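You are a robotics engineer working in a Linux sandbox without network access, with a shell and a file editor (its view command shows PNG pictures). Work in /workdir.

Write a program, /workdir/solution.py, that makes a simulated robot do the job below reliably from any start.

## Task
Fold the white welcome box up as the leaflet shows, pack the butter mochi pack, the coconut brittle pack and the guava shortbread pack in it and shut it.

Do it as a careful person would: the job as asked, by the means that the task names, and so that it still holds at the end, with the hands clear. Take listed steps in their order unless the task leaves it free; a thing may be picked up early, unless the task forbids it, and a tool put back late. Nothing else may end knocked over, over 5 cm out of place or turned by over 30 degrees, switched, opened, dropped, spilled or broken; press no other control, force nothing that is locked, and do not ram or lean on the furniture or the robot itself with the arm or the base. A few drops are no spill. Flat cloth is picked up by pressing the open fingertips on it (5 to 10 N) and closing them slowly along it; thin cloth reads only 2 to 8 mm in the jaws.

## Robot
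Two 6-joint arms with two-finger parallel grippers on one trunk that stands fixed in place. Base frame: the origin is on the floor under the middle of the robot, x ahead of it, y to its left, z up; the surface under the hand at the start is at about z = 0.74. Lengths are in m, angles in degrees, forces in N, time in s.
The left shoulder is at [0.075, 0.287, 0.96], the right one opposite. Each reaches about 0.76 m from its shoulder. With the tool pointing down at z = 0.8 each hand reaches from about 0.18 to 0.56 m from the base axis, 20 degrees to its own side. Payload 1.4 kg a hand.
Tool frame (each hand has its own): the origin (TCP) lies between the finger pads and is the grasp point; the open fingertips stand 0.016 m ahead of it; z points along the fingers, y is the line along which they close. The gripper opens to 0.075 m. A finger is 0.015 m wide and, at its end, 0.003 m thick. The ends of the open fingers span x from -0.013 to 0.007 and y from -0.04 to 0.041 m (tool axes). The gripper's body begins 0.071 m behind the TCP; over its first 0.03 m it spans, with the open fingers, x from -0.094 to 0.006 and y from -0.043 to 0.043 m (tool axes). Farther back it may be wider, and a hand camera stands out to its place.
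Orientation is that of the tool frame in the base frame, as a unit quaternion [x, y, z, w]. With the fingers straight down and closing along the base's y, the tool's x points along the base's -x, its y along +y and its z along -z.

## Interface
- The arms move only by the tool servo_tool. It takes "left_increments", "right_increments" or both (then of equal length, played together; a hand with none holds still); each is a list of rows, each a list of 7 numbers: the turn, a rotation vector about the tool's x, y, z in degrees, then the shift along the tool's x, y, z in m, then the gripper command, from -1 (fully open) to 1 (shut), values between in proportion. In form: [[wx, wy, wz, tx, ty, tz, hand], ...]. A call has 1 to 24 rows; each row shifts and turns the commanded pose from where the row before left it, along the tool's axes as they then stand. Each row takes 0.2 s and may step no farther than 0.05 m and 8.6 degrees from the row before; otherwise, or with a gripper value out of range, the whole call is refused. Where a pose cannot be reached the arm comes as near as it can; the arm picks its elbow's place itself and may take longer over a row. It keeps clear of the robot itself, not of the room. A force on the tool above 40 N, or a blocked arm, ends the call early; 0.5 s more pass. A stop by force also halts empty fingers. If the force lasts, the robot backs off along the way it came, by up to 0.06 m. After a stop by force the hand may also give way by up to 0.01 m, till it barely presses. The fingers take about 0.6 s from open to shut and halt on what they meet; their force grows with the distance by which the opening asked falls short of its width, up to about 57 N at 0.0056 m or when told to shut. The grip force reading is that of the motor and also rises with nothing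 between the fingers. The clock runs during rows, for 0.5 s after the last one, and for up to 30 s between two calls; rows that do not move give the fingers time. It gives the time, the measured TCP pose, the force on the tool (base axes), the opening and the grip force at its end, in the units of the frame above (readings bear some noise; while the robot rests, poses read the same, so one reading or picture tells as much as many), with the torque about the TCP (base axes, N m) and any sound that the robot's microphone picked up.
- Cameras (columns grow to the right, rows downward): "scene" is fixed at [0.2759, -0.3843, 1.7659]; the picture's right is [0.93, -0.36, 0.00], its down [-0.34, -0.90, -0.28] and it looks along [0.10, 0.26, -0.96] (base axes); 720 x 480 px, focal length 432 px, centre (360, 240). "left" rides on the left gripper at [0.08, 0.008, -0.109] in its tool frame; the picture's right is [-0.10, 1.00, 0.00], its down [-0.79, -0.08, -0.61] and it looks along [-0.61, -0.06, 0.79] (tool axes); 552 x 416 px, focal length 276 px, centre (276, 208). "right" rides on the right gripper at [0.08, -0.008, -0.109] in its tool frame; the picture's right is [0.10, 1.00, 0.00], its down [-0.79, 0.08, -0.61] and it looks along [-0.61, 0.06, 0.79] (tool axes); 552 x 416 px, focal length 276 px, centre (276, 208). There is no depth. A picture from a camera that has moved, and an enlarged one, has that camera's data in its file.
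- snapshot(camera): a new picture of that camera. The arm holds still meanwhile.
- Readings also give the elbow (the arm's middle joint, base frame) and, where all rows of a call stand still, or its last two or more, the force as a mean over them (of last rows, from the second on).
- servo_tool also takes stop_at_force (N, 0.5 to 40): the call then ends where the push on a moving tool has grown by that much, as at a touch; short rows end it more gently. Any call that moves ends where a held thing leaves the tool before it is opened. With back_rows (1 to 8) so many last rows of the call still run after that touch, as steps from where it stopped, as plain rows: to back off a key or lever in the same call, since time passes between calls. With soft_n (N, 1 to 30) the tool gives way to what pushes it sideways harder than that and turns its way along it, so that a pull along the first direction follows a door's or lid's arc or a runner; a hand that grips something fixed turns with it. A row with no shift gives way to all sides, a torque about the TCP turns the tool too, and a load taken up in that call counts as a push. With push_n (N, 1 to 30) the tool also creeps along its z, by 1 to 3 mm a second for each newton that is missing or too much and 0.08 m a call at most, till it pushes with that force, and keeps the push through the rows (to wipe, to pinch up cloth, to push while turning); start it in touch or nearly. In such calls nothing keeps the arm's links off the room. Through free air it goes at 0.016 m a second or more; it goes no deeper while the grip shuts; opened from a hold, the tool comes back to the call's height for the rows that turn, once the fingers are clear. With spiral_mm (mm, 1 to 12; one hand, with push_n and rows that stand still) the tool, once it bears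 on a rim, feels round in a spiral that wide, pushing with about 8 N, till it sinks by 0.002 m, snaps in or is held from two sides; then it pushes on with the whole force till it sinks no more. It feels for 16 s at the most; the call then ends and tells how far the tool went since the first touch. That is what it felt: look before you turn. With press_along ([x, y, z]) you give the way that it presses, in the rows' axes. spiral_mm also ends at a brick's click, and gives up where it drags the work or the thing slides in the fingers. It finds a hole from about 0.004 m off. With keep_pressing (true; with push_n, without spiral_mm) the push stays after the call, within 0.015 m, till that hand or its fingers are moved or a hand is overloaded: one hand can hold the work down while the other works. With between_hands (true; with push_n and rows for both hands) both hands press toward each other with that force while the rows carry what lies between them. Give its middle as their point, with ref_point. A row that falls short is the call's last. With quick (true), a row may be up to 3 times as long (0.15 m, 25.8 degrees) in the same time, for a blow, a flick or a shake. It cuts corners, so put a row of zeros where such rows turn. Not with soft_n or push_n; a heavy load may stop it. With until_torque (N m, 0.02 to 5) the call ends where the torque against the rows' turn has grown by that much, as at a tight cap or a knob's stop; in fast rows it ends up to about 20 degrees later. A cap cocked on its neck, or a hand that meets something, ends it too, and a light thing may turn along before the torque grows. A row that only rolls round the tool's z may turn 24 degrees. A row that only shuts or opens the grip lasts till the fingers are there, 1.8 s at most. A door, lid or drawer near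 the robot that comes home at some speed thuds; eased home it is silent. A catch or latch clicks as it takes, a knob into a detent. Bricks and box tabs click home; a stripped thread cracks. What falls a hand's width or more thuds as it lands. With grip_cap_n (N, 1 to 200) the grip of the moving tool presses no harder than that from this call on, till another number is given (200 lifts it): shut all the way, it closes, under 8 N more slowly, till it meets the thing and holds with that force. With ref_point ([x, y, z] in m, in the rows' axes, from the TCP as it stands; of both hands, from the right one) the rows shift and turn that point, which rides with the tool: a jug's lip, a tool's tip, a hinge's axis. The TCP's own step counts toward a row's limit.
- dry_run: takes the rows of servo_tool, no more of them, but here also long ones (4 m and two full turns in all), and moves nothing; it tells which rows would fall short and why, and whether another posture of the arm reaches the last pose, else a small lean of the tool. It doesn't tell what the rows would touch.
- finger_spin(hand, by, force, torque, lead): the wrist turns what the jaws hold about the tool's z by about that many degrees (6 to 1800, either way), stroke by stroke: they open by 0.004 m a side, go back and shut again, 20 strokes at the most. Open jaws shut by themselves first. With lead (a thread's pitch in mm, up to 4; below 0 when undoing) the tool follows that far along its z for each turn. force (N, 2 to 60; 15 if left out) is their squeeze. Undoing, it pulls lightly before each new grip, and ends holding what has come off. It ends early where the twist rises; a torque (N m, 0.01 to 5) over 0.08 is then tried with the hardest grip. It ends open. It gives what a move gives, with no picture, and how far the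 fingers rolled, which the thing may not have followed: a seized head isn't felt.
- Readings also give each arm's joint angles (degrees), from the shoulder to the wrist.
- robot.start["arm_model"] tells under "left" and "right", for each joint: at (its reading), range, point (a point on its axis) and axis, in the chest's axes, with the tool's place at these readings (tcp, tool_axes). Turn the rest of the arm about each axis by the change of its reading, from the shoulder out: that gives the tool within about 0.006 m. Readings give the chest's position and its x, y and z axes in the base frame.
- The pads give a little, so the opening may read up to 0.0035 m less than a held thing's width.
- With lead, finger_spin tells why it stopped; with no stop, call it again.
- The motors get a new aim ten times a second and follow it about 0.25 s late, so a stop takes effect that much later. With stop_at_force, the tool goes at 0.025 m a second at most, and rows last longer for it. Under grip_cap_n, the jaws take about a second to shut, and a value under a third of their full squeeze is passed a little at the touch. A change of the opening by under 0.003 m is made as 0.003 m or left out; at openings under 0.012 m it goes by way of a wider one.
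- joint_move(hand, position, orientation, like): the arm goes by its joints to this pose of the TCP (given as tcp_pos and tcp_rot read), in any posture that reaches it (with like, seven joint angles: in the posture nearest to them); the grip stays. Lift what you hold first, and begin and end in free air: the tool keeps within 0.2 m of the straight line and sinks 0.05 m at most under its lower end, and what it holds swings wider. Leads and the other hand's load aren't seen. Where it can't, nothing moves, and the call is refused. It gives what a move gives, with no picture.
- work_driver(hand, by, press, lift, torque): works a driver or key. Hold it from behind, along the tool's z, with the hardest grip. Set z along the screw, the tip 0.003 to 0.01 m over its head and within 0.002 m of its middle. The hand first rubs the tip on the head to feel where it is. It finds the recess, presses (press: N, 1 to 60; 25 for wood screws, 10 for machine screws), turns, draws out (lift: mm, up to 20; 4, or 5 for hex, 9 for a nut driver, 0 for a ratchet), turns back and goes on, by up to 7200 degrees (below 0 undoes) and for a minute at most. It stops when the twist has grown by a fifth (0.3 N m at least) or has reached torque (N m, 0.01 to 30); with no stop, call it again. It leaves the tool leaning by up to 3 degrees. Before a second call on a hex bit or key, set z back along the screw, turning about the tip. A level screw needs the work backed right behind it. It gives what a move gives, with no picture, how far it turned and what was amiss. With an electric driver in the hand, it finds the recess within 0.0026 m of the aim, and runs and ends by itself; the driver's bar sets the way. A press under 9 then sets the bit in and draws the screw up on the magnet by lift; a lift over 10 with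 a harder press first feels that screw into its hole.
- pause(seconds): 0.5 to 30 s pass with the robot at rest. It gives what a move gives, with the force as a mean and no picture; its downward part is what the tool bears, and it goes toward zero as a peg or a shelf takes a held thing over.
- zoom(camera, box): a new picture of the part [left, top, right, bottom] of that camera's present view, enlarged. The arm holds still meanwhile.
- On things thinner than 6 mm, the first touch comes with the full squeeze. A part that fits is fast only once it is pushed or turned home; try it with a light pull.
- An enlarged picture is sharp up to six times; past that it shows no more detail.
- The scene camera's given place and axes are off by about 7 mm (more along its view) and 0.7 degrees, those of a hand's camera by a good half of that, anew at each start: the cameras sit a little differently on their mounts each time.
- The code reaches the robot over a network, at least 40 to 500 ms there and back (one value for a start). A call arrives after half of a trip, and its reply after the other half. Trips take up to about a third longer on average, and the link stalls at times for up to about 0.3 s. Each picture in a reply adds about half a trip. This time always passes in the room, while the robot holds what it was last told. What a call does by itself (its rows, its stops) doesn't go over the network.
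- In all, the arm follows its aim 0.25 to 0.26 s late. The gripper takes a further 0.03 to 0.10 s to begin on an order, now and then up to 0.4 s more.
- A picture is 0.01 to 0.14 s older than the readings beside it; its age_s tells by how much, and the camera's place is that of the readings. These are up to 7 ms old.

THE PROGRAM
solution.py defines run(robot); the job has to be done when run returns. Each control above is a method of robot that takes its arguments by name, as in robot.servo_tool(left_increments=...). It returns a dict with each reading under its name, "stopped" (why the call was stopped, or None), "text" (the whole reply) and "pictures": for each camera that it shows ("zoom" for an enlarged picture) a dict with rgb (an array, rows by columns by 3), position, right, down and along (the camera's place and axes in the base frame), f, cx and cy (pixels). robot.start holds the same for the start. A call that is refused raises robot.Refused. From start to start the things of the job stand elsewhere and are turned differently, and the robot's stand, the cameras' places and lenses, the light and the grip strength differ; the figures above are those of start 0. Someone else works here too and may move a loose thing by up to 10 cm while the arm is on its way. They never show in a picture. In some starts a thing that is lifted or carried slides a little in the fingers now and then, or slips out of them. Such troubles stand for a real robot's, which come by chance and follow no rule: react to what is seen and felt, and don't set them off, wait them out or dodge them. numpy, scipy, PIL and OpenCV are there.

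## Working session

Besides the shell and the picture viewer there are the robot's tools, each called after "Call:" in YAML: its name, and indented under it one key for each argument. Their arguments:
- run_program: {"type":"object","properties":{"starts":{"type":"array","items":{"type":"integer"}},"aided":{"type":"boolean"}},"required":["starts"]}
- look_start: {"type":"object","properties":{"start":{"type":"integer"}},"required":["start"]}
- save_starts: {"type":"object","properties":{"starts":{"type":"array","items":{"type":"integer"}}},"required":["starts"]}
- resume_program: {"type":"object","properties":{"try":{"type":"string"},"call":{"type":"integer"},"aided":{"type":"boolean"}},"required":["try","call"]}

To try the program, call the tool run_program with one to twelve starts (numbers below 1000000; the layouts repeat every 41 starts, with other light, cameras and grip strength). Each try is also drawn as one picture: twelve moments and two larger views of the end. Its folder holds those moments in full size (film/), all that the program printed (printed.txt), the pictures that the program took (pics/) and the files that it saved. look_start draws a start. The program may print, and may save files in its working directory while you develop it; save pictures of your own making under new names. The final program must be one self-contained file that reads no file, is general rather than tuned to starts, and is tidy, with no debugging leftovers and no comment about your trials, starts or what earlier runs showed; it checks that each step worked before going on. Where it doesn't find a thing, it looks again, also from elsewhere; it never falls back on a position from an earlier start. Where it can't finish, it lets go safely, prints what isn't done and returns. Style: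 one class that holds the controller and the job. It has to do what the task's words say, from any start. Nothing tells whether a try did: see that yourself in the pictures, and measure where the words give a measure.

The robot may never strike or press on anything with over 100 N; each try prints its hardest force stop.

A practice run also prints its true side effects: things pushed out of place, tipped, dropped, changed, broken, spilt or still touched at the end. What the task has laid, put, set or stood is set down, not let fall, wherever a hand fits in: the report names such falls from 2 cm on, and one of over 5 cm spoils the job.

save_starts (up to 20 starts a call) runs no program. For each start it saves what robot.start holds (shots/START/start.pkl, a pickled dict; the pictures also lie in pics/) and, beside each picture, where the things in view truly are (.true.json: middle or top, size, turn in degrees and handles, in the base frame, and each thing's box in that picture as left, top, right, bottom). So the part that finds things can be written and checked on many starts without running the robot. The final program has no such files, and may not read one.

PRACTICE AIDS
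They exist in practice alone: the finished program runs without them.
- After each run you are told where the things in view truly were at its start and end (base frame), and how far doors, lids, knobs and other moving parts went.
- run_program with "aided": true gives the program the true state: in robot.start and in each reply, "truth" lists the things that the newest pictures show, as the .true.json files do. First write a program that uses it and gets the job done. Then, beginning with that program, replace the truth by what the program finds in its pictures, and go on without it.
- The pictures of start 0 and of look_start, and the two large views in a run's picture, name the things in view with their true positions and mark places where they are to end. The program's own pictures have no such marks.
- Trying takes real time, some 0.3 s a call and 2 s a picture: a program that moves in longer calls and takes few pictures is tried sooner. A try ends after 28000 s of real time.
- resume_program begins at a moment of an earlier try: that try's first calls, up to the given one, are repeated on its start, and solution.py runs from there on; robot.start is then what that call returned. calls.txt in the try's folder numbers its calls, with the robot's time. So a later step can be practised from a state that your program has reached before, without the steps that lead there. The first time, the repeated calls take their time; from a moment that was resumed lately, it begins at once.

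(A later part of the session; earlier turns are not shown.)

```bash
cd /workdir/dev; cat arms.py
```

```text
from eyes import *

# What may be amiss in an arm, as mean and spread: the joints' zeros (degrees), their sag (degrees per N m),
# and the shift (mm) and turn (degrees) of its camera on the mount.
FLAW_MEAN = np.r_[np.zeros(6), 0, 0.05, 0.12, 0.2, 0.6, 0, np.zeros(6)]
FLAW_SPREAD = np.r_[[1.5] * 6, 0.01, 0.03, 0.06, 0.2, 0.3, 0.01, [3] * 3, [0.35] * 3]
LEVEL = (0, 0)
FLAT = np.r_[10, 10, 4, [0.01] * len(CREASES)]


class Arms:
    def __init__(self, robot):
        self.robot = robot
        self.reading = robot.start
        chest = np.array(robot.start["chest position"])
        self.arms, self.flaws, self.mounts = {}, {}, {}
        for hand in HANDS:
            model = robot.start["arm_model"][hand]
            axes = np.array(model["axis"])[JOINTS]
            self.arms[hand] = dict(
                at=np.radians(np.array(model["at"])[JOINTS]),
                range=np.radians(np.array(model["range"])[JOINTS]),
                point=np.array(model["point"])[JOINTS] + chest,
                axis=axes / np.linalg.norm(axes, axis=1)[:, None],
                tcp=np.array(model["tcp"]) + chest,
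                rot=Rotation.from_matrix(np.array(model["tool_axes"]).T).as_matrix())
            self.flaws[hand] = FLAW_MEAN.copy()
            view, (p, rot) = make_view(robot.start["pictures"][hand], True), self.read(hand)
            self.mounts[hand] = rot.T @ (view["eye"] - p / MM), rot.T @ view["rot"]
        self.sent = {hand: self.read(hand) for hand in HANDS}
        self.command = {hand: self.pose(hand) for hand in HANDS}
        self.opening = {hand: 75.0 for hand in HANDS}
        self.shape = np.r_[450.0, -150.0, 180.0, np.zeros(len(CREASES))]
        self.heard = ""
        self.depth = 0.605
        self.places = {}
        self.row = 0.0
        self.holder = None

    # ---------------------------------------------------------------- the arms

    def read(self, hand):
        return (np.array(self.reading[hand + "_tcp_pos"]),
                Rotation.from_quat(self.reading[hand + "_tcp_rot"]).as_matrix())

    def pose(self, hand):
        """Where the tool truly is."""
        (p, rot), (shift, twist) = self.read(hand), self.error(hand, self.joints(hand))
        return p + shift, twist @ rot

    def joints(self, hand):
        return np.radians(np.array(self.reading[hand + "_joint angles"])[JOINTS])

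    def width(self, hand):
        return self.reading[hand + "_grip_width"] / MM

    def force(self, hand):
        return np.array(self.reading[hand + "_force"])

    def shoulder(self, hand):
        return self.arms[hand]["point"][0] * [1, 1, 0]

    def forward(self, hand, q):
        """Place and orientation of the tool, and a point on each joint's axis with that axis."""
        arm = self.arms[hand]
        rot, shift, points, axes = np.eye(3), np.zeros(3), [], []
        for point, axis, angle in zip(arm["point"], arm["axis"], q - arm["at"]):
            points.append(rot @ point + shift)
            axes.append(rot @ axis)
            rot = rot @ cv2.Rodrigues(axis * angle)[0]
            shift = points[-1] - rot @ point
        return rot @ arm["tcp"] + shift, rot @ arm["rot"], np.array(points), np.array(axes)

    def error(self, hand, q, flaws=None):
        """The shift and the turn from where the tool is read to where it is, at these joint angles."""
        flaws = self.flaws[hand] if flaws is None else flaws
        p, rot, points, axes = self.forward(hand, q)
        masses = [(1, 1.0, (points[1] + points[2]) / 2), (2, 1.3, 0.7 * points[2] + 0.3 * points[3]),
                  (3, 0.4, points[3]), (4, 0.4, points[4]), (5, 0.8, p - 0.1 * rot[:, 2])]
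        torque = sum(9.8 * mass * np.sum(np.cross(UP, at - points) * axes, 1) * (np.arange(6) <= joint)
                     for joint, mass, at in masses)
        true, true_rot, _, _ = self.forward(hand, q + np.radians(flaws[:6] + flaws[6:12] * torque))
        return true - p, true_rot @ rot.T

    def inverse(self, hand, p, rot, q=None):
        """Joint angles for a pose, and how far inside their ranges they are (below 0: out of reach)."""
        arm = self.arms[hand]
        low, high = arm["range"].T
        offset = np.radians(self.flaws[hand][:6])
        if q is None:
            out = p - 0.2 * rot[:, 2] - self.shoulder(hand)
            q = np.r_[np.arctan2(out[1], out[0]), np.radians([30, 100, 60, 90, 0])]
            q[0] *= np.sign(arm["axis"][0, 2])
            _, now_rot, _, axes = self.forward(hand, q)
            twist = now_rot.T @ rot
            q[5] = np.arctan2(twist[1, 0] - twist[0, 1], twist[0, 0] + twist[1, 1]) * (axes[5] @ now_rot[:, 2])
        for _ in range(30):
            now, now_rot, points, axes = self.forward(hand, q + offset)
            error = np.r_[p - now, 0.2 * np.radians(spin_of(rot @ now_rot.T))]
            if np.linalg.norm(error) < 1e-4:
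                return q, min(np.degrees(np.minimum(q - low, high - q).min()), (self.depth - points[4, 0]) / MM / 2)
            jacobian = np.vstack([np.cross(axes, now - points).T, 0.2 * axes.T])
            step = jacobian.T @ np.linalg.solve(jacobian @ jacobian.T + 1e-4 * np.eye(6), error)
            q = np.clip(q + step * min(1, 0.4 / np.abs(step).max()), low, high)
        return q, -np.linalg.norm(error) / MM

    def room(self, hand, poses):
        """The least margin of the joints along these poses, in degrees."""
        q, least = None, 180
        for pose in poses:
            q, margin = self.inverse(hand, pose[0], pose[1], q)
            least = min(least, margin)
        return least

    def within_reach(self, hand, p, rot, seed=None):
        """The place nearest to p, toward the shoulder, that the tool can take, with its joint angles."""
        back = unit((self.shoulder(hand) - p) * [1, 1, 0])
        for nearer in np.arange(0, 0.12, 0.012):
            q, margin = self.inverse(hand, p + back * nearer, rot, seed)
            if margin > 3:
                return p + back * nearer, q
        return p, self.inverse(hand, p, rot, seed)[0]

    def eased(self, hand, tip, rot, margin=8, most=64):
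        """This orientation, pointed away from the shoulder as far as the arm needs to bring the fingertips there."""
        axis, best = np.cross(tip - self.shoulder(hand), UP), (-np.inf, rot)
        for more in range(0, most, 4):
            tilted = turn(axis, more) @ rot
            spare = self.inverse(hand, tip - tilted[:, 2] * TIP, tilted)[1]
            if spare > best[0]:
                best = spare + 1, tilted
            if spare > margin:
                break
        return best[1]

    def bearing(self, hand, p, rot, force, at=None):
        """The command that makes the soft arm push with this force while the tool is at (p, rot)."""
        q, _ = self.inverse(hand, p, rot, self.joints(hand))
        now, now_rot, points, axes = self.forward(hand, q)
        at = p + rot[:, 2] * TIP if at is None else at
        torque = np.cross(axes, at + now - p - points) @ force
        bent, bent_rot, _, _ = self.forward(hand, q + torque * (1 / STIFFNESS + np.radians(self.flaws[hand][6:12])))
        return p + bent - now, bent_rot @ now_rot.T @ rot

    def rows(self, hand, way, step, sweep, count):
        """The rows that take the tool through these true poses, each with the opening to have on the way there."""
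        p0, rot0 = self.sent[hand]
        q, rows = self.joints(hand), []
        for p, rot, *opening in way:
            self.command[hand] = p, rot
            if opening:
                self.opening[hand] = float(np.clip(opening[0], 0, 75))
            q, _ = self.inverse(hand, p, rot, q)
            shift, twist = self.error(hand, q)
            p, rot = p - shift, twist.T @ rot
            angles = spin_of(rot0.T @ rot)
            n = int(max(count, np.ceil(np.linalg.norm(p - p0) / step), np.ceil(np.linalg.norm(angles) / sweep)))
            for i in range(n):
                here = rot0 @ spin(angles * i / n)
                rows.append([float(v) for v in (*angles / n, *here.T @ (p - p0) / n, 1 - self.opening[hand] / 37.5)])
            p0, rot0 = p, rot
        self.sent[hand] = p0, rot0
        return rows

    def move(self, hand, way, step=0.03, sweep=7.0, count=1, **options):
        """Runs a hand through a list of (place, orientation[, opening]); False if it fell short."""
        rows = self.rows(hand, way, step, sweep, count)
        for first in range(0, len(rows), 24):
            self.reading = self.robot.servo_tool(**{hand + "_increments": rows[first:first + 24]}, **options)
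            self.heard += "".join(line for line in self.reading["text"].splitlines() if "heard" in line)
            if self.reading["stopped"] or hand + " hand out of reach" in self.reading["text"]:
                self.regain(hand)
                return False
        return True

    def regain(self, stopped):
        """A call that ends early leaves the hands commanded to where they are: one that held the box presses again."""
        for hand in HANDS:
            if hand == stopped or self.force(hand)[2] < 14:
                self.sent[hand], self.command[hand] = self.read(hand), self.pose(hand)
                if hand == self.holder != stopped:
                    self.bear_down(hand)

    def bear_down(self, hand):
        """Holds the box down with a hand that touches it."""
        self.holder = None
        p, rot = self.pose(hand)[0], self.command[hand][1]
        self.move(hand, [self.bearing(hand, p + UP * 2 * MM, rot, -23 * UP)], count=3)
        self.holder = hand

    def shift(self, hand, by, **options):
        p, rot = self.command[hand]
        return self.move(hand, [(p + by, rot)], **options)

    def jaws(self, hand, opening, **options):
        return self.move(hand, [(*self.command[hand], opening)], **options)

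    def wait(self, seconds):
        self.reading = self.robot.pause(seconds=seconds)

    def follow(self, hand, way, tries=1, limit=14, sink=3, most=np.inf, **options):
        """Goes through the poses one by one and makes up for the soft arm's lag; False if it is borne up too hard."""
        lag = self.command[hand][0] - self.pose(hand)[0]
        for p, rot, *opening in way:
            for _ in range(tries):
                lag = np.clip(lag / MM, [-limit, -limit, -sink], [limit, limit, 12]) * MM
                self.move(hand, [(p + lag, rot, *opening)], **{"step": 0.012, **options})
                miss = p - self.pose(hand)[0]
                lag += 0.9 * miss
                if np.linalg.norm(miss) < 1.5 * MM:
                    break
            self.trace(None, miss, hand)
            if self.force(hand)[2] > most:
                return False
        return True

    def raised(self, hand, p, rot, height):
        """The pose over this one with the fingertips at that height or more, and its joint angles."""
        tip = p + rot[:, 2] * TIP
        tip[2] = max(tip[2], height)
        rot = self.eased(hand, tip, rot, 7, 32)
        p, q = self.within_reach(hand, tip - rot[:, 2] * TIP, rot)
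        return p, rot, q

    def travel(self, hand, p, rot, opening, height=0.845):
        """Goes up to a free height, across with the wrist turning the way it can, and down to the pose."""
        for _ in range(3):
            p0, rot0 = self.pose(hand)
            self.sent[hand] = self.sent[hand] if np.linalg.norm(self.command[hand][0] - p0) < 0.03 else self.read(hand)
            start, start_rot, q0 = self.raised(hand, p0, rot0, height)
            end, end_rot, q1 = self.raised(hand, p, rot, height)
            n = int(max(1, np.ceil(np.degrees(np.abs(q1 - q0).max()) / 12)))
            way = [(start, start_rot)]
            for s in np.arange(1, n) / n:
                between = self.raised(hand, start + s * (end - start), self.forward(hand, q0 + s * (q1 - q0))[1], 0)
                way.append((*between[:2], opening))
            way.append((end, end_rot, opening))
            shares = np.minimum(np.array([26, 14, 6, 0]) * MM / (np.linalg.norm(end - p) + 1e-6), 1)
            way += [(p + s * (end - p), rot @ spin(s * spin_of(rot.T @ end_rot))) for s in shares]
            if self.move(hand, way, step=0.035, sweep=8, grip_cap_n=200):
                return True
        return False

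    def touch(self, hand, depth=16, step=1.2):
        """Lowers the hand till it bears on something."""
        for _ in range(int(depth / step)):
            self.shift(hand, -UP * step * MM)
            if self.force(hand)[2] > 8:
                return
        raise RuntimeError("the %s hand found nothing under it" % hand)

    def lift(self, hand, by=60):
        """Takes the load off a pressing hand where it stands, then raises it."""
        p, rot = self.pose(hand)
        self.holder = None if hand == self.holder else self.holder
        top, _ = self.within_reach(hand, p + UP * by * MM, rot, self.joints(hand))
        self.move(hand, [(p + UP * 2 * MM, rot), (p + UP * 8 * MM, rot), (top, rot)], count=2)

    def park(self, hand, height=0.845):
        side = 1 if hand == "left" else -1
        self.travel(hand, np.array([0.25, side * 0.42, 0.97]), frame(-UP, np.array([-1.0, -side * 0.5, 0])), 75, height)

    # ---------------------------------------------------------------- the box's frame

    def axes(self):
        return turn(UP, self.shape[2])

    def at(self, x, y, z=0.0):
        """A point of the box's frame (mm) in the base frame."""
        return UP * TABLE + (np.r_[self.shape[:2], 0] + self.axes() @ [x, y, z]) * MM

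    def along(self, x, y, z=0.0):
        return self.axes() @ unit([x, y, z])

    def angle(self, name):
        return self.shape[2 + PANELS.index(name)]

    def bent(self, angles):
        """The present shape with these creases at other angles."""
        shape = self.shape.copy()
        for name, angle in angles.items():
            shape[2 + PANELS.index(name)] = angle
        return shape

    def panel(self, name, angle=None):
        """A panel's crease point and its unit vectors: to the free edge, along the crease, out of its inner face."""
        _, point, outward, _ = CREASES[name]
        rot, shift = (part[PANELS.index(name)] for part in layout(self.bent({} if angle is None else {name: angle})))
        out = rot @ [*outward, 0]
        return (rot @ [*point, CARD / 2] + shift) * MM, out, np.cross(out, rot[:, 2]), rot[:, 2]

    # ---------------------------------------------------------------- seeing

    def camera(self, hand, tool, q, flaws):
        """Place (mm) and axes of a hand's camera, and the true TCP, from the tool's pose as it is read."""
        shift, twist = self.error(hand, q, flaws)
        p, rot = (tool[0] + shift) / MM, twist @ tool[1]
        eye, axes = self.mounts[hand]
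        return dict(eye=p + rot @ (eye + flaws[12:15]), rot=rot @ spin(flaws[15:]) @ axes, pivot=p)

    def view(self, hand):
        view = make_view(self.robot.snapshot(camera=hand)["pictures"][hand], True)
        eye, axes = self.mounts[hand]
        rot = view["rot"] @ axes.T
        view.update(hand=hand, tool=((view["eye"] - rot @ eye) * MM, rot), q=self.joints(hand),
                    spread=[0.3, 0.3, 1.2, 0.3, 0.3, 0.2])
        return {**view, **self.camera(hand, view["tool"], view["q"], self.flaws[hand])}

    def overview(self, middle, size):
        """The scene camera's enlarged view of the table around this point, this far to each side."""
        whole = make_view(self.robot.start["pictures"]["scene"], False)
        corners = pixels(whole, np.array([middle / MM + [x * size[0], y * size[1], 0] for x in (-1, 1) for y in (-1, 1)]))
        frame_size = np.array(whole["blind"].shape[::-1])
        half = frame_size * min(0.5, np.max(np.ptp(corners, axis=0) / frame_size) / 2)
        centre = np.clip((corners.max(0) + corners.min(0)) / 2, half, frame_size - half)
        reply = self.robot.zoom(camera="scene", box=[int(v) for v in (*centre - half, *centre + half)])
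        view = make_view(reply["pictures"]["zoom"], False)
        return {**view, "pivot": view["eye"], "spread": [0.1, 0.1, 8, 0.01, 0.01, 0.01]}

    def locate(self, view, tries, spread, panels=None, enough=0.62):
        """The shape that fits a view best, the view put right, and the share of the box's rims that it bears out.

        Each try is a tilt of the camera and a search (reach, swing, gap); they end once the share is enough."""
        best = -np.inf, self.shape.copy(), view, 0
        for tilt, *area in tries:
            tilted = displaced(view, np.r_[0, 0, 0, tilt, 0])
            for shape in search(tilted, self.shape, *area, panels) if area else [self.shape]:
                shape, seen, _ = refine(tilted, shape, spread, panels=panels)
                good, total = agreement(seen, shape, panels)
                if good - 0.4 * total > best[0]:
                    best = good - 0.4 * total, shape, seen, good / (total + 8)
            if best[3] > enough:
                break
        return best[1:]

    def find_blank(self):
        for hand in HANDS:
            self.park(hand)
        view = self.overview(np.array([0.45, -0.2, TABLE]), (280, 480))
        self.shape, _, share = self.locate(view, [(LEVEL, (160, 240), 54, 8)], FLAT)
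        self.depth = max(self.depth, self.shape[0] * MM + 0.12)
        self.note("blank", self.shape[:3], share)
        if share < 0.6:
            raise RuntimeError("the flat box is not to be seen")

    def fit(self, view, loose):
        """The box's shape in a view, the view put right and the share of rims borne out, leaving out loose creases."""
        spread = np.r_[(2, 2, 0.7) if self.holder else (10, 10, 4), np.where(self.shape[3:] > 5, 2.5, 1)]
        tries = [(LEVEL,), (LEVEL, 30, 10, 5), (LEVEL, 128, 36, 8)][:1 if self.holder else 3]
        return self.locate(view, tries, spread, ~carried(loose))

    def glance(self, hand, *loose, least=0.58):
        """Takes the box's shape from the hand's picture if that shows it plainly, and gives the picture."""
        shape, seen, share = self.fit(self.view(hand), loose)
        if share > least:
            self.shape = shape
            return seen

    def look(self, hand, *loose):
        """Finds the box in the hand's picture, if need be from higher up and from other sides."""
        seen, side = self.glance(hand, *loose), 1 if hand == "right" else -1
        for x, roll, least in ((0, 0, 0.55), (60, 50, 0.5), (0, -40, 0.45)):
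            if not seen:
                rot = frame(-UP, turn(UP, side * roll) @ [-1, 0, 0])
                self.hover(hand, self.at(x, side * 100, 210), rot, self.opening[hand], 0.93)
                seen = self.glance(hand, *loose, least=least)
        if not seen:
            raise RuntimeError("the box is not to be made out")
        return seen

    def measure(self, hand, spots, ranges, height=215):
        """Looks down from over these spots (x, y, roll) and finds the angles of creases, each within its range.

        One view alone is misled by a panel that it sees square on or edge-on."""
        sights, index = [], [2 + PANELS.index(name) for name in ranges]
        for x, y, roll in spots:
            self.hover(hand, self.at(x, y, height), frame(-UP, self.along(cos(roll), sin(roll))), 75,
                       TABLE + (105 if height < 250 else 250) * MM)
            sights.append((self.look(hand, *ranges), self.shape.copy()))

        def merit(angles):
            merits = []
            for seen, shape in sights:
                shape[index] = angles
                good, total = agreement(seen, shape, carried(ranges))
                merits.append((good - 0.4 * total) * min(1, 0.2 + max(breadth(seen, shape, name) for name in ranges) / 14))
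            return sum(merits)

        self.shape[index] = max(itertools.product(*(range(*limits) for limits in ranges.values())), key=merit)

    def hover(self, hand, p, rot, opening, height=0.845):
        self.travel(hand, *self.raised(hand, p, rot, height)[:2], opening, height)

    def approach(self, hand, target, opening, height=0.845):
        """Goes over the pose that target() gives, looks at the box from there, and goes down to where it then is."""
        for _ in range(0 if self.holder else 4):
            p, rot = target()[:2]
            self.hover(hand, p, rot, opening, height)
            self.look(hand)
            if np.linalg.norm(target()[0] - p) < 20 * MM:
                break
        p, rot = target()[:2]
        heights = [up * MM for up in (55, 45, 30, 15, 0) if not up or self.room(hand, [(p + UP * up * MM, rot)]) > 4]
        self.travel(hand, p + UP * heights[0], rot, opening, height)
        self.follow(hand, [(p + UP * up, rot) for up in heights[1:]])

    def calibrate(self):
        """Looks at the flat blank with both hands from several postures, and finds what is amiss in the arms."""
        sights, tips = [], {}
        stations = {"right": [(40, 0, 110, 0, 0, 90), (0, -40, 60, 0, 0, 45), (60, -40, 170, -35, -20, 45),
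                              (120, 200, 110, -35, 0, 45), (120, 40, 60, 0, 25, -45), (0, -40, 60, 20, 0, -45),
                              (60, -60, 110, -30, -15, -90), (120, 160, 60, -15, 25, -90)],
                    "left": [(60, -60, 110, 10, 10, 0), (120, -20, 110, -15, -15, 0), (170, -60, 60, 45, 25, 45),
                             (0, -40, 60, 45, -20, 45), (-40, -80, 60, -15, 25, 45), (170, -200, 170, -20, 25, 0),
                             (0, -200, 110, 45, 0, -90), (120, -40, 150, -15, 25, -90)]}
        for hand, spots in stations.items():
            lights = []
            for x, y, z, lean, pitch, roll in spots:
                upright = frame(-UP, turn(UP, roll) @ [-1, 0, 0])
                rot = self.eased(hand, self.at(x, y, z), spin([-lean, -pitch, 0]) @ upright)
                if self.inverse(hand, self.at(x, y, z), rot)[1] < 3:
                    continue
                self.travel(hand, self.at(x, y, z) - rot[:, 2] * TIP, rot, 75)
                view = self.view(hand)
                lights.append(view["light"])
                view["spread"] = [0.3, 0.3, 8, 2.5, 2.5, 0.3]
                tilts = [LEVEL] + [(3 * cos(a), 3 * sin(a)) for a in range(0, 360, 60)]
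                shape, seen, _ = self.locate(view, [(tilt, 54, 9, 6) for tilt in tilts], FLAT, enough=0.8)
                shape, seen, information = refine({**seen, "spread": [8, 8, 8, 3, 3, 3]}, shape, FLAT * 1e-4)
                good, total = agreement(seen, shape)
                self.note(hand, "%.2f %.2f %d" % (0, good / max(total, 1), total), shape[:3] - self.shape[:3])
                if good > 0.8 * total > 50:
                    scatter = np.linalg.inv(information[-6:, -6:]) + np.diag([0.5] * 3 + [0.1] * 3) ** 2
                    sights.append((seen, shape, np.linalg.inv(np.linalg.cholesky(scatter))))
                    tips[hand] = {**view, "light": np.percentile(lights, 70, axis=0)}
                    self.adjust(sights, tips if len(lights) > 2 else {})
            self.park(hand)
            if sum(seen["hand"] == hand for seen, _, _ in sights) < 3:
                raise RuntimeError("the %s hand's camera cannot make out the box" % hand)

    def adjust(self, sights, tips):
        """Fits the arms' flaws and the blank's pose to where the cameras saw themselves and the fingertips."""
        corners = np.array([[5.5, -39.5, TIP / MM], [5.5, 39.5, TIP / MM]])

        def tip_pixels(hand, flaws):
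            eye, axes = self.mounts[hand]
            return pixels({**tips[hand], "eye": eye + flaws[12:15], "rot": spin(flaws[15:]) @ axes}, corners)

        seen_tips = {hand: [fingertip(tips[hand]["light"], near) for near in tip_pixels(hand, FLAW_MEAN)] for hand in tips}

        def misfits(x):
            flaws = dict(zip(HANDS, x[3:].reshape(2, -1)))
            parts = [(x[:3] - self.shape[:3]) / [30, 30, 3]] + [(f - FLAW_MEAN) / FLAW_SPREAD for f in flaws.values()]
            parts += [np.ravel(tip_pixels(hand, flaws[hand]) - seen_tips[hand]) for hand in tips]
            for seen, shape, whiten in sights:
                camera = self.camera(seen["hand"], seen["tool"], seen["q"], flaws[seen["hand"]])
                rot = turn(UP, shape[2] - x[2])
                eye = rot @ (camera["eye"] - [*x[:2], 0]) + [*shape[:2], 0]
                twist = rot @ camera["rot"] @ seen["rot"].T
                parts.append(whiten @ np.r_[eye + twist @ (seen["pivot"] - seen["eye"]) - seen["pivot"], spin_of(twist)])
            return np.concatenate(parts)

        fit = least_squares(misfits, np.r_[self.shape[:3], np.ravel([self.flaws[hand] for hand in HANDS])],
                            loss="soft_l1", f_scale=2, max_nfev=12)
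        self.shape[:3] = fit.x[:3]
        self.flaws = dict(zip(HANDS, fit.x[3:].reshape(2, -1)))
        self.command = {hand: self.pose(hand) for hand in HANDS}
        self.fitted = fit

    def note(self, *words):
        pass

    def trace(self, name, miss, hand="right"):
        pass
```

```bash
cd /workdir/dev; cat eyes.py; cat runner.py exp_wing.py stub_main.py build.py
```

```text
"""Fold the welcome box, pack the three packs in it and shut it."""
import itertools

import cv2
import numpy as np
from scipy.optimize import least_squares
from scipy.spatial.transform import Rotation

HANDS = ("left", "right")
UP = np.array([0.0, 0.0, 1.0])
MM = 0.001
TABLE = 0.74
CARD = 3.0                       # thickness of the card, mm
TIP = 0.016                      # the fingertips stand this far ahead of the TCP
JOINTS = [0, 1, 3, 4, 5, 6]      # the readings that belong to real joints
STIFFNESS = np.array([350.0, 400.0, 300.0, 20.0, 22.0, 20.0])   # N m per radian

# Creases of the blank in its own frame (mm; y from the front wall to the lid):
# parent panel, a point on the crease, direction to the free edge, depth of the panel.
CREASES = {
    "right side": ("base", (86.5, 0), (1, 0), 47.5),
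    "left side": ("base", (-86.5, 0), (-1, 0), 47.5),
    "right front ear": ("right side", (110, -88.3), (0, -1), 60),
    "left front ear": ("left side", (-110, -88.3), (0, -1), 60),
    "right back ear": ("right side", (110, 88.3), (0, 1), 55),
    "left back ear": ("left side", (-110, 88.3), (0, 1), 55),
    "front wall": ("base", (0, -91.5), (0, -1), 48.2),
    "wall top": ("front wall", (0, -139.7), (0, -1), 6.7),
    "inner wall": ("wall top", (0, -146.4), (0, -1), 46),
    "back wall": ("base", (0, 91.5), (0, 1), 48.1),
    "lid": ("back wall", (0, 139.6), (0, 1), 172.7),
    "right lid wing": ("lid", (82.2, 225), (1, 0), 39.4),
    "left lid wing": ("lid", (-82.2, 225), (-1, 0), 39.4),
    "lid flap": ("lid", (0, 312.3), (0, 1), 39.4),
}
PANELS = ["base", *CREASES]

# Corners of the panels and of the slots on the blank's right half; the left half mirrors them.
CORNERS = {
    "base": [(86.5, -91.5), (86.5, 91.5)],
    "side": [(86.5, -88.3), (134, -88.3), (134, 88.3), (86.5, 88.3)],
    "front ear": [(89.5, -88.3), (89.5, -148.2), (122, -148.2), (131.8, -128.5), (131.8, -88.3)],
    "back ear": [(89.5, 88.3), (131.8, 88.3), (131.8, 123.5), (122, 143.2), (89.5, 143.2)],
    "front wall": [(86.5, -139.7), (86.5, -91.5)],
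    "wall top": [(83.7, -146.4), (83.7, -139.7)],
    "inner wall": [(30.5, -192.5), (30.5, -195.5), (64.5, -195.5), (64.5, -192.5), (80.7, -192.5), (83.7, -146.4)],
    "back wall": [(86.5, 91.5), (86.5, 139.6)],
    "lid": [(82.2, 139.6), (82.2, 312.3)],
    "lid wing": [(82.2, 145.5), (90.5, 148), (99.5, 155.2), (109.5, 167.7), (121.6, 190), (121.6, 290), (82.2, 305)],
    "lid flap": [(77, 312.3), (65.7, 351.8)],
    "slot": [(28.8, -87.7), (28.8, -82.7), (65.8, -82.7), (65.8, -87.7)],
}

# The packs: size (mm), tint (logarithm of red and of blue over green) and the share of that tint which still counts.
PACKS = {
    "butter mochi pack": ((44, 115, 22), (0.15, -0.66), 0.5),
    "coconut brittle pack": ((40, 115, 18), (-0.45, 0.05), 0.3),
    "guava shortbread pack": ((42, 115, 20), (0.43, 0.15), 0.5),
}


# -------------------------------------------------------------------- geometry

def unit(v):
    return np.asarray(v, float) / np.linalg.norm(v)


def spin(vector):
    """The rotation for a rotation vector in degrees."""
    return cv2.Rodrigues(np.radians(np.asarray(vector, float)))[0]


def spin_of(rot):
    return np.degrees(Rotation.from_matrix(rot).as_rotvec())


def turn(axis, degrees):
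    return spin(unit(axis) * degrees)


def frame(z, x):
    """The orientation with this z axis and its x axis as near to x as can be."""
    z = unit(z)
    x = unit(x - z * (z @ x))
    return np.stack([x, np.cross(z, x), z], 1)


def sin(degrees):
    return np.sin(np.radians(degrees))


def cos(degrees):
    return np.cos(np.radians(degrees))


def wrap(degrees):
    return (degrees + 180) % 360 - 180


def outline(name):
    side, _, rest = name.partition(" ")
    if side in HANDS:
        corners = np.array(CORNERS[rest], float)
        return corners if side == "right" else corners[::-1] * [-1, 1]
    half = np.array(CORNERS[name], float)
    return np.vstack([half, half[::-1] * [-1, 1]])


def chain(name):
    """The creases between the base and this panel."""
    return [] if name == "base" else chain(CREASES[name][0]) + [name]


def carried(creases):
    """Which of the panels turn with these creases."""
    return np.array([any(crease in chain(name) for crease in creases) for name in PANELS])


def layout(shape):
    """Rotation and shift (mm, base frame) of each panel for a shape: x, y, yaw and the angles of the creases."""
    poses = {"base": (turn(UP, shape[2]), np.r_[shape[:2], TABLE / MM])}
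    for (name, (parent, point, outward, _)), angle in zip(CREASES.items(), shape[3:]):
        rot, shift = poses[parent]
        fold, hinge = turn((outward[1], -outward[0], 0), angle), np.array([*point, CARD / 2])
        poses[name] = rot @ fold, shift + rot @ (hinge - fold @ hinge)
    return np.array([pose[0] for pose in poses.values()]), np.array([pose[1] for pose in poses.values()])


def rim_points(gap=5.0):
    """Points along the rims of the panels: their panel, place, way out of the card and crease (-1: a cut edge)."""
    rows = []
    for name, corners in [(name, outline(name)) for name in PANELS] + [("base", outline(h + " slot")) for h in HANDS]:
        hinges = [(k, *crease[1:3]) for k, (child, crease) in enumerate(CREASES.items()) if name in (child, crease[0])]
        for a, b in zip(corners, np.roll(corners, -1, 0)):
            count, out = int(np.linalg.norm(b - a) / gap), unit([b[1] - a[1], a[0] - b[0]])
            for i in range(count):
                point = a + (b - a) * (i + 0.5) / count
                on = [k for k, pin, way in hinges if abs((point - pin) @ way) < 0.5 and abs(out @ way) > 0.99]
                rows.append((PANELS.index(name), *point + 0.35 * out, *out, max(on + [-1])))
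    rows = np.array(rows, float)
    return rows[:, 0].astype(int), rows[:, 1:3], rows[:, 3:5], rows[:, 5].astype(int)


def hull_lines(name):
    hull = cv2.convexHull(outline(name).astype(np.float32))[:, 0].astype(float)
    out = np.array([unit((b[1] - a[1], a[0] - b[0])) for a, b in zip(hull, np.roll(hull, -1, 0))])
    return out, np.sum(out * hull, 1)


RIM_PANEL, RIM_PLACE, RIM_OUT, RIM_CREASE = rim_points()
HULLS = [hull_lines(name) for name in PANELS]
CARRIED = np.array([carried([crease]) for crease in CREASES]).T


# -------------------------------------------------------------------- pictures (lengths in mm)

def make_view(picture, gripper):
    """A picture's brightness and blueness, the parts of it that the dark robot hides, and its camera."""
    rgb = cv2.GaussianBlur(np.array(picture["rgb"], np.float32), (0, 0), 0.8) + 6
    light, blue = np.log(rgb.mean(2)), np.log(2 * rgb[..., 2] / (rgb[..., 0] + rgb[..., 1]))
    dark = (light < np.percentile(light, 85) - 0.9).astype(np.uint8)
    blind = cv2.dilate(cv2.morphologyEx(dark, cv2.MORPH_OPEN, np.ones((7, 7))), np.ones((3, 3)))
    if gripper:
        blind[300:] = 1
    axes = np.array([picture[key] for key in ("right", "down", "along")]).T
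    return dict(rgb=rgb, light=light, blue=blue, blind=blind, f=float(picture["f"]),
                middle=np.array([picture["cx"], picture["cy"]]) - 0.5,
                eye=np.array(picture["position"]) / MM, rot=Rotation.from_matrix(axes).as_matrix())


def displaced(view, error):
    """The view with its camera shifted and turned about its pivot."""
    rot = spin(error[3:])
    return {**view, "eye": view["pivot"] + error[:3] + rot @ (view["eye"] - view["pivot"]),
            "rot": rot @ view["rot"], "pivot": view["pivot"] + error[:3]}


def pixels(view, points):
    local = (points - view["eye"]) @ view["rot"]
    return view["middle"] + view["f"] * local[..., :2] / np.maximum(local[..., 2:], 1)


def sample(image, at, outside=None):
    at = at.astype(np.float32)
    if outside is None:
        return cv2.remap(image, at[..., 0], at[..., 1], cv2.INTER_LINEAR, borderMode=cv2.BORDER_REPLICATE)
    return cv2.remap(image, at[..., 0], at[..., 1], cv2.INTER_NEAREST, borderValue=outside)


def crossings(rots, shifts, eye, points):
    """For each panel and point: how far beyond the point the line of sight meets the panel (nan: nowhere)."""
    beyond = np.full((len(rots), len(points)), np.nan)
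    length = np.linalg.norm(points - eye, axis=1)
    for k, (rot, shift, (out, limit)) in enumerate(zip(rots, shifts, HULLS)):
        start, ray = (eye - shift) @ rot, (points - eye) @ rot
        share = (CARD * (start[2] > CARD / 2) - start[2]) / (ray[:, 2] + 1e-9)
        inside = np.all((start[:2] + share[:, None] * ray[:, :2]) @ out.T < limit, 1) & (share > 0)
        beyond[k, inside] = ((share - 1) * length)[inside]
    return beyond


def rims(view, shape, panels=None, anywhere=False):
    """The rim points of these panels that no other panel hides, with their places and normals in the picture."""
    rots, shifts = layout(shape)
    inner = np.einsum("ki,ki->k", view["eye"] - shifts, rots[:, :, 2]) > CARD / 2
    wanted = (RIM_CREASE < 0) | (shape[3:][RIM_CREASE] > 35) & ~inner[RIM_PANEL]
    index = np.flatnonzero(wanted & (True if panels is None else panels[RIM_PANEL]))
    own = RIM_PANEL[index]
    points = np.einsum("nij,nj->ni", rots[own], np.c_[RIM_PLACE[index], CARD * inner[own]]) + shifts[own]
    out = np.einsum("nij,nj->ni", rots[own][:, :, :2], RIM_OUT[index])
    at = pixels(view, points)
    tangent = pixels(view, points + np.cross(rots[own][:, :, 2], out)) - at
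    scale = np.linalg.norm(tangent, axis=1) + 1e-9
    normal = tangent[:, ::-1] * [1, -1] / scale[:, None]
    facing = np.sum(normal * (pixels(view, points + out) - at), 1)
    rim = dict(panel=own, points=points, at=at, normal=normal * np.sign(facing)[:, None], weight=np.minimum(scale, 1))
    keep = ((points - view["eye"]) @ view["rot"][:, 2] > 30) & (np.abs(facing) > 0.05 * scale)
    if not anywhere:
        keep &= np.all((at > 4) & (at < np.array(view["blind"].shape[::-1]) - 5), 1)
        keep[keep] = view["blind"][tuple((at - 4 * rim["normal"])[keep].round().astype(int).T[::-1])] == 0
    rim = {key: value[keep] for key, value in rim.items()}
    others = np.arange(len(PANELS))[:, None] != rim["panel"]
    beside = rim["points"] + 2 * rim["normal"] @ view["rot"][:, :2].T
    rim["backed"] = np.any(others & (crossings(rots, shifts, view["eye"], beside) > -4), 0)
    keep = ~np.any(others & (crossings(rots, shifts, view["eye"], rim["points"]) < -1), 0)
    return {key: value[keep] for key, value in rim.items()}


def rim_likeness(light, blue, backed):
    """How plainly these steps in brightness and blueness show the white card's rim; 1 is just plain."""
    return np.maximum(blue, 0) / 0.03 + np.where(backed, np.abs(light), np.maximum(light, -0.3 * light)) / 0.1


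def squash(likeness):
    return likeness ** 2 / (1 + likeness ** 2)


def matches(view, rim, reach):
    """For each rim point: how many pixels outward the picture shows a rim, and how well that fits (0 to 1)."""
    offsets, normal = np.arange(-reach, reach + 0.1, 0.5), rim["normal"][:, None]
    if not len(normal):
        return np.zeros(0), np.zeros(0)
    grid = rim["at"][:, None] + normal * offsets[:, None]
    steps = [sum(sign * sample(view[channel], grid + side * normal[..., ::-1] * [1, -1] - 1.2 * sign * normal)
                 for side in (-2, 0, 2) for sign in (1, -1)) / 3 for channel in ("light", "blue")]
    likeness = rim_likeness(*steps, rim["backed"][:, None])
    peak = (likeness >= np.roll(likeness, 1, 1)) & (likeness > np.roll(likeness, -1, 1)) & (abs(offsets) < reach)
    peak &= sample(view["blind"], grid - 4 * normal, 1) == 0
    merit = squash(likeness) * peak * np.exp(-0.5 * (offsets / (0.6 * reach)) ** 2)
    return offsets[merit.argmax(1)], merit.max(1)


def agreement(view, shape, panels=None):
    """How many rim points of these panels the picture bears out, and how many are in view."""
    rim = rims(view, shape, panels)
    return matches(view, rim, 4)[1] @ rim["weight"], rim["weight"].sum()


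def breadth(view, shape, name):
    """How broad a panel shows in the picture, in pixels. Seen edge-on, one line passes for all its rims."""
    rot, shift = (part[PANELS.index(name)] for part in layout(shape))
    return min(cv2.minAreaRect(pixels(view, np.insert(outline(name), 2, 0, 1) @ rot.T + shift).astype(np.float32))[1])


def slopes(view, shape, rim):
    """Pixels across each rim point per unit of the shape, and per unit of the camera's error."""
    rots, shifts = layout(shape)
    points = rim["points"]
    local = (points - view["eye"]) @ view["rot"]
    pull = np.c_[rim["normal"], -np.sum(rim["normal"] * local[:, :2], 1) / local[:, 2]]
    pull = view["f"] * pull / local[:, 2:] @ view["rot"].T
    axes = np.einsum("kij,kj->ki", rots[1:], [(c[2][1], -c[2][0], 0) for c in CREASES.values()])
    pins = np.einsum("kij,kj->ki", rots[1:], [(*c[1], CARD / 2) for c in CREASES.values()]) + shifts[1:]
    folds = np.einsum("nki,ni->nk", np.cross(axes, points[:, None] - pins), pull) * CARRIED[rim["panel"]]
    yaw = np.sum(np.cross(UP, points - shifts[0]) * pull, 1)
    return np.c_[pull[:, :2], np.radians(np.c_[yaw, folds]), -pull, np.radians(np.cross(pull, points - view["pivot"]))]


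def refine(view, shape, spread, reaches=(8, 6, 4, 3, 3), panels=None):
    """Moves the box and the camera, each within its spread, till the rims lie on those in the picture.

    Gives the shape, the view with its camera put right, and the information matrix of both."""
    prior, stiffness = np.r_[shape, np.zeros(6)], np.r_[spread, view["spread"]] ** -2.0
    x = prior.copy()
    for reach in reaches:
        seen = displaced(view, x[-6:])
        rim = rims(seen, x[:-6], panels)
        rows, (gaps, merit) = slopes(seen, x[:-6], rim), matches(seen, rim, reach)
        step, width = np.zeros(len(x)), reach / 2
        for _ in range(6):
            trust = 0.3 * merit ** 2 * rim["weight"] / (1 + ((gaps - rows @ step) / width) ** 2) ** 2
            information = np.diag(stiffness) + rows.T @ (rows * trust[:, None])
            step = np.linalg.solve(information, stiffness * (prior - x) + rows.T @ (trust * gaps))
            width = max(1.2, 0.7 * width)
        x += step
    return x[:-6], displaced(view, x[-6:]), information


def rim_maps(view, slack):
    """For 16 directions: how much each pixel, give or take the slack, looks like a rim that faces that way."""
    light, blue = (np.stack(np.gradient(view[channel])[::-1], -1) * -2.4 for channel in ("light", "blue"))
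    maps, blind = [], cv2.dilate(view["blind"], np.ones((7, 7)))
    for angle in np.arange(16) * 22.5:
        normal, tangent = np.float32([cos(angle), sin(angle)]), np.float32([-sin(angle), cos(angle)])
        likeness = (rim_likeness(light @ normal, blue @ normal, False)
                    - 1.5 * rim_likeness(light @ tangent, np.abs(blue @ tangent), True))
        score = squash(np.maximum(cv2.blur(likeness, (3, 3)), 0)) * (blind == 0)
        score = cv2.blur(cv2.dilate(score, np.ones((2 * slack + 1,) * 2)), (slack | 1,) * 2)
        score -= np.where(blind, score, cv2.blur(score, (41, 41)))
        maps.append(np.pad(score[1:-1, 1:-1], 1))
    return np.array(maps)


def search(view, shape, reach, swing, gap, panels=None, count=3):
    """The best few shapes among those with the box shifted and turned this far, tried on a grid."""
    xs, ys = (np.arange(-r, r + 0.1, gap) for r in np.broadcast_to(reach, 2))
    grid = np.stack(np.meshgrid(xs, ys, [0.0], indexing="ij"), -1).reshape(-1, 3)
    yaws = shape[2] + np.linspace(-swing, swing, 2 * int(np.ceil(swing / (0.4 * gap))) + 1)
    scores = np.zeros((len(yaws), len(grid)))
    maps = rim_maps(view, int(np.ceil(0.5 * gap * view["f"] / np.linalg.norm(view["eye"] - [*shape[:2], TABLE / MM]))))
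    for score, yaw in zip(scores, yaws):
        rim = {key: value[::3] for key, value in rims(view, np.r_[shape[:2], yaw, shape[3:]], panels, True).items()}
        way = np.round(np.degrees(np.arctan2(*rim["normal"].T[::-1])) / 22.5).astype(int) % 16
        at = np.clip(pixels(view, rim["points"] + grid[:, None]), 0, np.array(maps.shape[:0:-1]) - 1).round().astype(int)
        score += maps[way, at[..., 1], at[..., 0]] @ rim["weight"]
    shapes = []
    for _ in range(count):
        i, k = np.unravel_index(scores.argmax(), scores.shape)
        shapes.append(np.r_[shape[:2] + grid[k, :2], yaws[i], shape[3:]])
        scores[max(i - 2, 0):i + 3, np.linalg.norm(grid - grid[k], axis=1) < 2.5 * gap] = -np.inf
    return shapes


def fingertip(light, near):
    """The pixel of the tip of the dark finger that points up the picture near this place."""
    x, y = np.round(near).astype(int)
    patch = cv2.resize(np.exp(light[y - 24:y + 26, x - 24:x + 25]), None, fx=4, fy=4, interpolation=cv2.INTER_CUBIC)
    level = (np.percentile(patch[-16:], 10) + np.median(patch[:80])) / 2
    label = cv2.connectedComponents((patch < level).astype(np.uint8))[1]
    rows, columns = np.nonzero(label == np.bincount(label[-1], label[-1] > 0).argmax())
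    return np.array([x - 24 + (columns[rows < rows.min() + 14].mean() - 1.5) / 4, y - 24 + (rows.min() - 2) / 4])


def pack_corners(name, place):
    """The corners (mm) of a pack that lies at this place: x, y and the direction of its length."""
    width, length, height = PACKS[name][0]
    corners = [(x * length / 2, y * width / 2, z) for z in (0, height) for x, y in ((1, 1), (-1, 1), (-1, -1), (1, -1))]
    return corners @ turn(UP, place[2]).T + [*place[:2], TABLE / MM + CARD / 3]


def outside(corners, points):
    """How far the points lie outside the convex hull of these corners, in the plane."""
    hull = corners[cv2.convexHull(corners.astype(np.float32), returnPoints=False)[:, 0]]
    out = (np.roll(hull, -1, 0) - hull)[:, ::-1] * [1, -1]
    out /= np.linalg.norm(out, axis=1)[:, None] + 1e-9
    return np.max(points @ out.T - np.sum(out * hull, 1), 1)


def find_pack(view, name):
    """The place of a pack on the desk or in the box, and how well its outline fits the picture (0 to 1)."""
    (_, _, height), tint, least = PACKS[name]
    chroma = np.log(view["rgb"][..., ::2] / view["rgb"][..., 1:2])
    chroma -= np.median(chroma[view["light"] > np.percentile(view["light"], 70)], 0)
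    along, across = np.moveaxis(chroma @ np.array([tint, (-tint[1], tint[0])]).T / np.dot(tint, tint), -1, 0)
    mask = ((along > least) & (np.abs(across) < 0.1 + 0.3 * along)).astype(np.uint8)
    mask = cv2.morphologyEx(cv2.medianBlur(mask, 3), cv2.MORPH_CLOSE, np.ones((5, 5)))
    best = None, 0.0
    for contour in cv2.findContours(mask, cv2.RETR_EXTERNAL, cv2.CHAIN_APPROX_NONE)[0]:
        if len(contour) < 40:
            continue
        seen = cv2.fillConvexPoly(np.zeros_like(mask), cv2.convexHull(contour), 1)
        edge = cv2.findContours(seen, cv2.RETR_EXTERNAL, cv2.CHAIN_APPROX_NONE)[0][0][:, 0].astype(float)
        rays = np.c_[(edge - view["middle"]) / view["f"], np.ones(len(edge))] @ view["rot"].T
        ground = view["eye"] + rays * (TABLE / MM + 0.7 * height - view["eye"][2]) / np.minimum(rays[:, 2:], -0.05)
        middle, sides, yaw = cv2.minAreaRect(ground[:, :2].astype(np.float32))
        aslant = np.linalg.norm(middle - view["eye"][:2]) > 1.5 * (view["eye"][2] - TABLE / MM)
        if aslant or not (180 < middle[0] < 730 and -420 < middle[1] < 400 and 25 < min(sides) and 50 < max(sides) < 190):
            continue

        def gaps(place):
            """The coloured patch lies within the pack's outline, and fills it but for what is hidden or printed."""
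            beyond = outside(pixels(view, pack_corners(name, place)), edge) + 0.4
            return np.r_[np.where(beyond > 0, 2, 0.7) * beyond, (place[:2] - middle) / 30]

        place = least_squares(gaps, [*middle, yaw + 90 * (sides[1] > sides[0])], loss="cauchy", f_scale=2).x
        hull = cv2.convexHull(pixels(view, pack_corners(name, place)).astype(np.float32))
        fitted = cv2.fillConvexPoly(np.zeros_like(mask), hull.round().astype(np.int32), 1)
        share = np.sum(seen & fitted) / (max(cv2.contourArea(hull), fitted.sum()) + np.sum(seen > fitted))
        if share > best[1]:
            best = place, share
    return best
from eyes import CREASES, PANELS, HANDS, wrap
import sys, pickle, glob, os, numpy as np
np.set_printoptions(precision=1,suppress=True,linewidth=200)
class Proxy:
    def __init__(s,r): s._r=r; s.n=0; s.start=r.start; s.Refused=r.Refused; s.truth={}; s.eat(r.start); s.last=''
    def eat(s,rep):
        for t in rep.get('truth',[]): s.truth[t['name'].replace('white welcome box','').strip() or 'box']=t
        if 't' in rep: s.t=rep['t']
    def __getattr__(s,k):
        f=getattr(s._r,k)
        def g(**kw):
            s.n+=1; rep=f(**kw); s.eat(rep)
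            for pic in rep.get('pictures',{}).values(): s.picture=np.array(pic['rgb'],'u1')
            ex=[l for l in rep.get('text','').split('\n') if k in ('servo_tool','pause') and not l.startswith(tuple(h+x for h in ('left','right') for x in ('_',' joints allow'))+('t:','chest','stops so'))]
            for l in ex:
                l=l.replace('hand out of reach, approached as far as the arm can','').replace('(1 is at the shoulder)','').replace('; the commanded pose is now the measured one','').replace('(the readings are from after the stop)','')
                if 'hardest press' in l: continue
                if l[-50:-30]!=s.last or 'stopped' in l or len(l)<60: print(' >>%d'%s.n,l[:100])
                s.last=l[-50:-30]
            return rep
        return g
def short(n): return ''.join(w[0] for w in n.split())
class Dev:
    verbose=True
    def note(s,*w):
        if isinstance(w[0],str) and w[0] in HANDS: print(w[1][5:9],end=' ')
        else: print('  ',*w,end='; ')
    def true(s,n): return s.robot.truth.get(n,{}).get('now',0.0)
    def trace(s,name,miss,hand='right'):
        if name is None:
            f=sys._getframe(2); c=f.f_code.co_name
            name=f.f_locals['name'] if c in('bend_over','fold_ear') else 'wall top' if c in('reach_under','roll') else 'descent' if c=='transfer' else 'lid' if c in('raise_lid','swing_lid','tuck','press_lid') else None
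        if not s.verbose or name is None: return
        if name=='descent': print('%.0f'%(1000*np.linalg.norm(miss[:2])),end='/'); return
        names={'wall top':('front wall','wall top','inner wall','right side','left side','right front ear','left front ear'),'lid':('back wall','lid','lid flap')}.get(name,(name,)+((CREASES[name][0],) if 'ear' in name else ()))
        a=','.join('%.0f'%s.true(n) for n in names)
        if miss is None: print('| rest',a,s.drift())
        elif isinstance(miss,np.ndarray): print('%s d%.0f F%.0f%s;'%(a,1000*np.linalg.norm(miss),s.force(hand)[2],s.drift()),end=' ')
        else: print('%d:%s/w%.0f/F%.0f%s'%(miss,a,s.width(hand),s.force(hand)[2],s.drift()),end=' ')
    def truepose(s):
        T=s.robot.truth; return np.r_[np.array(T['box']['centre'][:2])*1000,T['box']['yaw']%360]
    def drift(s):
        b=s.robot.truth['box']; now=np.r_[np.array(b['centre'][:2])*1000,b['yaw']%360]; d=now-getattr(s,'seen',now)
        if np.abs(d).max()<2 and hasattr(s,'seen'): return ''
        s.seen=now; return '<%d,%d,%d>'%tuple(d.round())
    def state(s,tag=''):
        T=s.robot.truth; b=T['box']; s.drift()
        print(tag,'[%d] t%.0f'%(s.robot.n,s.robot.t),b['centre'][:2],b['yaw'],'tilt %d'%b['tilt'] if b['tilt'] else '',' '.join('%s=%.0f'%(short(n),t['now']) for n,t in sorted(T.items()) if abs(t.get('now',0))>1.5))
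    cheat=False
    def trueshape(s):
        sh=s.shape.copy(); sh[:3]=s.truepose()
        for k,n in enumerate(CREASES):
            if n in s.robot.truth: sh[3+k]=s.true(n)
        return sh
    def fit(s,view,loose):
        prior=s.shape.copy(); out=super().fit(view,loose); shape,_,share=out
        if 'box' not in s.robot.truth: true=None; print('  look %.2f'%share,shape.round(),end=';')
        else:
            if s.peek or loose: s.robot.snapshot(camera='scene')
            true=s.trueshape(); d=shape-true; d[2]=wrap(d[2]); print(s.drift(),end='')
            print(' L%s%.0f(%.0f,%.0f,%.0f)'%(view.get('hand','s')[0],100*share,*d[:3]),*['%s=%.0f%+.0f'%(short(n),true[3+k],d[3+k]) for k,n in enumerate(CREASES) if abs(d[3+k])>7 and n not in loose],end=';')
        pickle.dump(dict(views=[{k:v for k,v in view.items() if k not in('light','blue','blind','rgb')}],prior=prior,loose=loose,true=true,found=shape.copy()),open('look%04d.pkl'%s.robot.n,'wb'))
        return out
    peek=False
    def measure(s,hand,spots,ranges,*a):
        super().measure(hand,spots,ranges,*a)
        print(' M',*['%s=%.0f%+.0f'%(short(n),s.true(n),s.angle(n)-s.true(n)) for n in ranges],end=';')
    def spot_packs(s,view):
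        seen=super().spot_packs(view)
        for n in seen:
            t=s.robot.truth.get(n); p=s.places[n]
            print(' P%s(%d,%d,%d)'%(n[0],*p[:2],p[2]%180)+('e(%d,%d,%d)'%(*(p[:2]-np.array(t['centre'][:2])*1000),(p[2]-t.get('yaw',0))%180-90) if t else ''),end='')
        return seen
    def view(s,hand):
        v=super().view(hand); v['raw']=s.robot.picture; return v
    def save(s,step):
        d={k:v for k,v in s.__dict__.items() if k!='robot'}; d['_n']=s.robot.n; d['_step']=step; d['_truth']=s.robot.truth
        pickle.dump(d,open('/workdir/ckpt/t%.1f_%s.pkl'%(s.robot.t,key(s.reading)),'wb'))
    def load(s):
        st=s.robot.start; ds=[pickle.load(open(f,'rb')) for f in sorted(glob.glob('/workdir/ckpt/t*.pkl'),key=os.path.getmtime)[::-1] if abs(float(f.split('/t')[-1].split('_')[0])-st['t'])<0.35]
        d=min(ds,key=lambda d:round(sum(np.abs(np.subtract(d['reading'][k],st[k])).sum() for k in ('right_tcp_pos','left_tcp_pos','chest position')),3))
        s.robot.n=d.pop('_n'); step=d.pop('_step'); s.robot.truth={**d.pop('_truth'),**s.robot.truth}; s.__dict__.update(d); return step
def key(r): return '%d'%np.random.default_rng().integers(1e6)
def drive(cls,robot,until=None,first=None):
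    import traceback
    out=sys.stdout; sys.stdout=open('log.txt','w',buffering=1); p=Proxy(robot); j=None; done=[]
    try:
        if robot.start['t']>0:
            j=cls.__new__(cls); j.robot=p; k=j.load(); names=[f.__name__ for f in j.steps()]
            k=names.index(first) if first else names.index(k)+1
        else: j=cls(p); k=0
        for f in j.steps()[k:]:
            f(); j.reading=p.pause(seconds=0.5); j.save(f.__name__); j.state('\n== '+f.__name__); done.append('%s@%d'%(f.__name__,p.n))
            if f.__name__==until: break
    except RuntimeError as e: print('FAIL',e); done.append('FAIL %s'%e)
    except Exception: done.append(traceback.format_exc()[-500:]); print(done[-1])
    sys.stdout=out; print(*done)
    if 'box' in p.truth: j.state()
    return j
import sys; sys.path.insert(0,'/workdir/dev')
from box import *; from runner import *
class W(Dev,Box):
    def tips(s,name):
        hand='right'; v=s.view(hand); _,point,outward,depth=CREASES[name]
        shape,seen,_=refine({**v,'spread':[0.3,0.3,3,1,1,0.2]},s.shape,np.r_[10,10,4,[.01]*14],(14,10,8,6,4),panels=~carried([name]))
        shape,seen,_=refine({**seen,'spread':[8,8,8,3,3,3]},shape,FLAT*1e-4,panels=~carried([name]))
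        g,t=agreement(seen,shape,~carried([name]))
        eye,axes=s.mounts[hand]; fl=s.flaws[hand]; rot=seen['rot']@(spin(fl[15:])@axes).T; p=seen['eye']-rot@(eye+fl[12:15]); out=[]
        for (pp,rr),sh in (((p,rot),shape),((s.pose(hand)[0]/MM,s.pose(hand)[1]),s.shape)):
            R=turn(UP,sh[2]); ts=[(pp+rr@[0,k*s.width(hand)/2,16]-[*sh[:2],740])@R-[*point,0] for k in (-1,1)]
            ts=sorted((t[:2]@outward,t[2]) for t in ts); out.append('p%.0f d%.1f'%(-ts[0][0],ts[0][1]-ts[1][1]))
        print('{%s}'%(out[0] if g>0.7*t else '?'),end=' ')
    def trace(s,name,miss,hand='right'):
        super().trace(name,miss,hand)
        s.k+=1
        if s.probe and name and s.k in (2,4,6): s.tips(name)
    probe=False; k=0
    def place(s): s.row=s.shape[1]*MM
    def wing(s):
        for name,x,dy in (('right side',min(0.45,s.shape[0]*MM),0),('left side',0.40,0),('lid flap',0.41,1),('left lid wing',0.41,1),('right lid wing',0.44,1)):
            if dy: s.row=np.clip(-0.08,s.y0+0.05,s.y0+0.12)
            else: s.y0=s.row
            s.slide(np.array([x,s.row]),18); s.probe=True; s.k=0; s.pinch(name,164,3); s.probe=False
    def steps(s): return [s.find_blank,s.calibrate,s.place,s.wing]
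import sys; sys.path.insert(0,'/workdir/dev')
from box import *; from runner import *
class J(Dev,Box):
    def steps(s): return [s.find_blank,s.calibrate,s.fold_sides,s.square_sides,s.fold_ears,s.reach_under,s.roll_front,s.pack,s.fold_flap,s.fold_wings,s.shut]
def run(robot):
    j=drive(J,robot)
import re,ast
eyes,arms,box=(open('/workdir/dev/%s.py'%n).read() for n in ('eyes','arms','box'))
a_top,a_cls=arms.split('class Arms:\n'); b_top,b_cls=box.split('class Box(Arms):\n')
a_top=a_top.replace('from eyes import *\n\n',''); b_top=b_top.replace('from arms import *\n\n\n','')
a_cls=a_cls[:a_cls.index('    def note(self')]
head,rest=eyes.split('\n\n\n# -------------------------------------------------------------------- geometry',1)
src=(head+'\n\n'+a_top.rstrip()+'\n\n\n# -------------------------------------------------------------------- geometry'+rest.rstrip()
     +'\n\n\n# -------------------------------------------------------------------- the gripper\n\n'+b_top
     +'class BoxPacker:\n    """The controller for both arms, and the job. Places in the box\'s frame and openings are in mm, all else in m."""\n\n'
     +a_cls+'    # ---------------------------------------------------------------- folding\n\n'+b_cls.rstrip()
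     +'\n\n\ndef run(robot):\n    BoxPacker(robot).work()\n')
src='\n'.join(l for l in src.split('\n') if not re.match(r'\s*(self\.(note|trace|state)\(|print\(\)|self\.fitted)',l) and not l.endswith('# dev'))
ast.parse(src); open('/workdir/dev/final.py','w').write(src); print(len(src.split('\n')),'lines; long:',[i+1 for i,l in enumerate(src.split('\n')) if len(l)>125])
```

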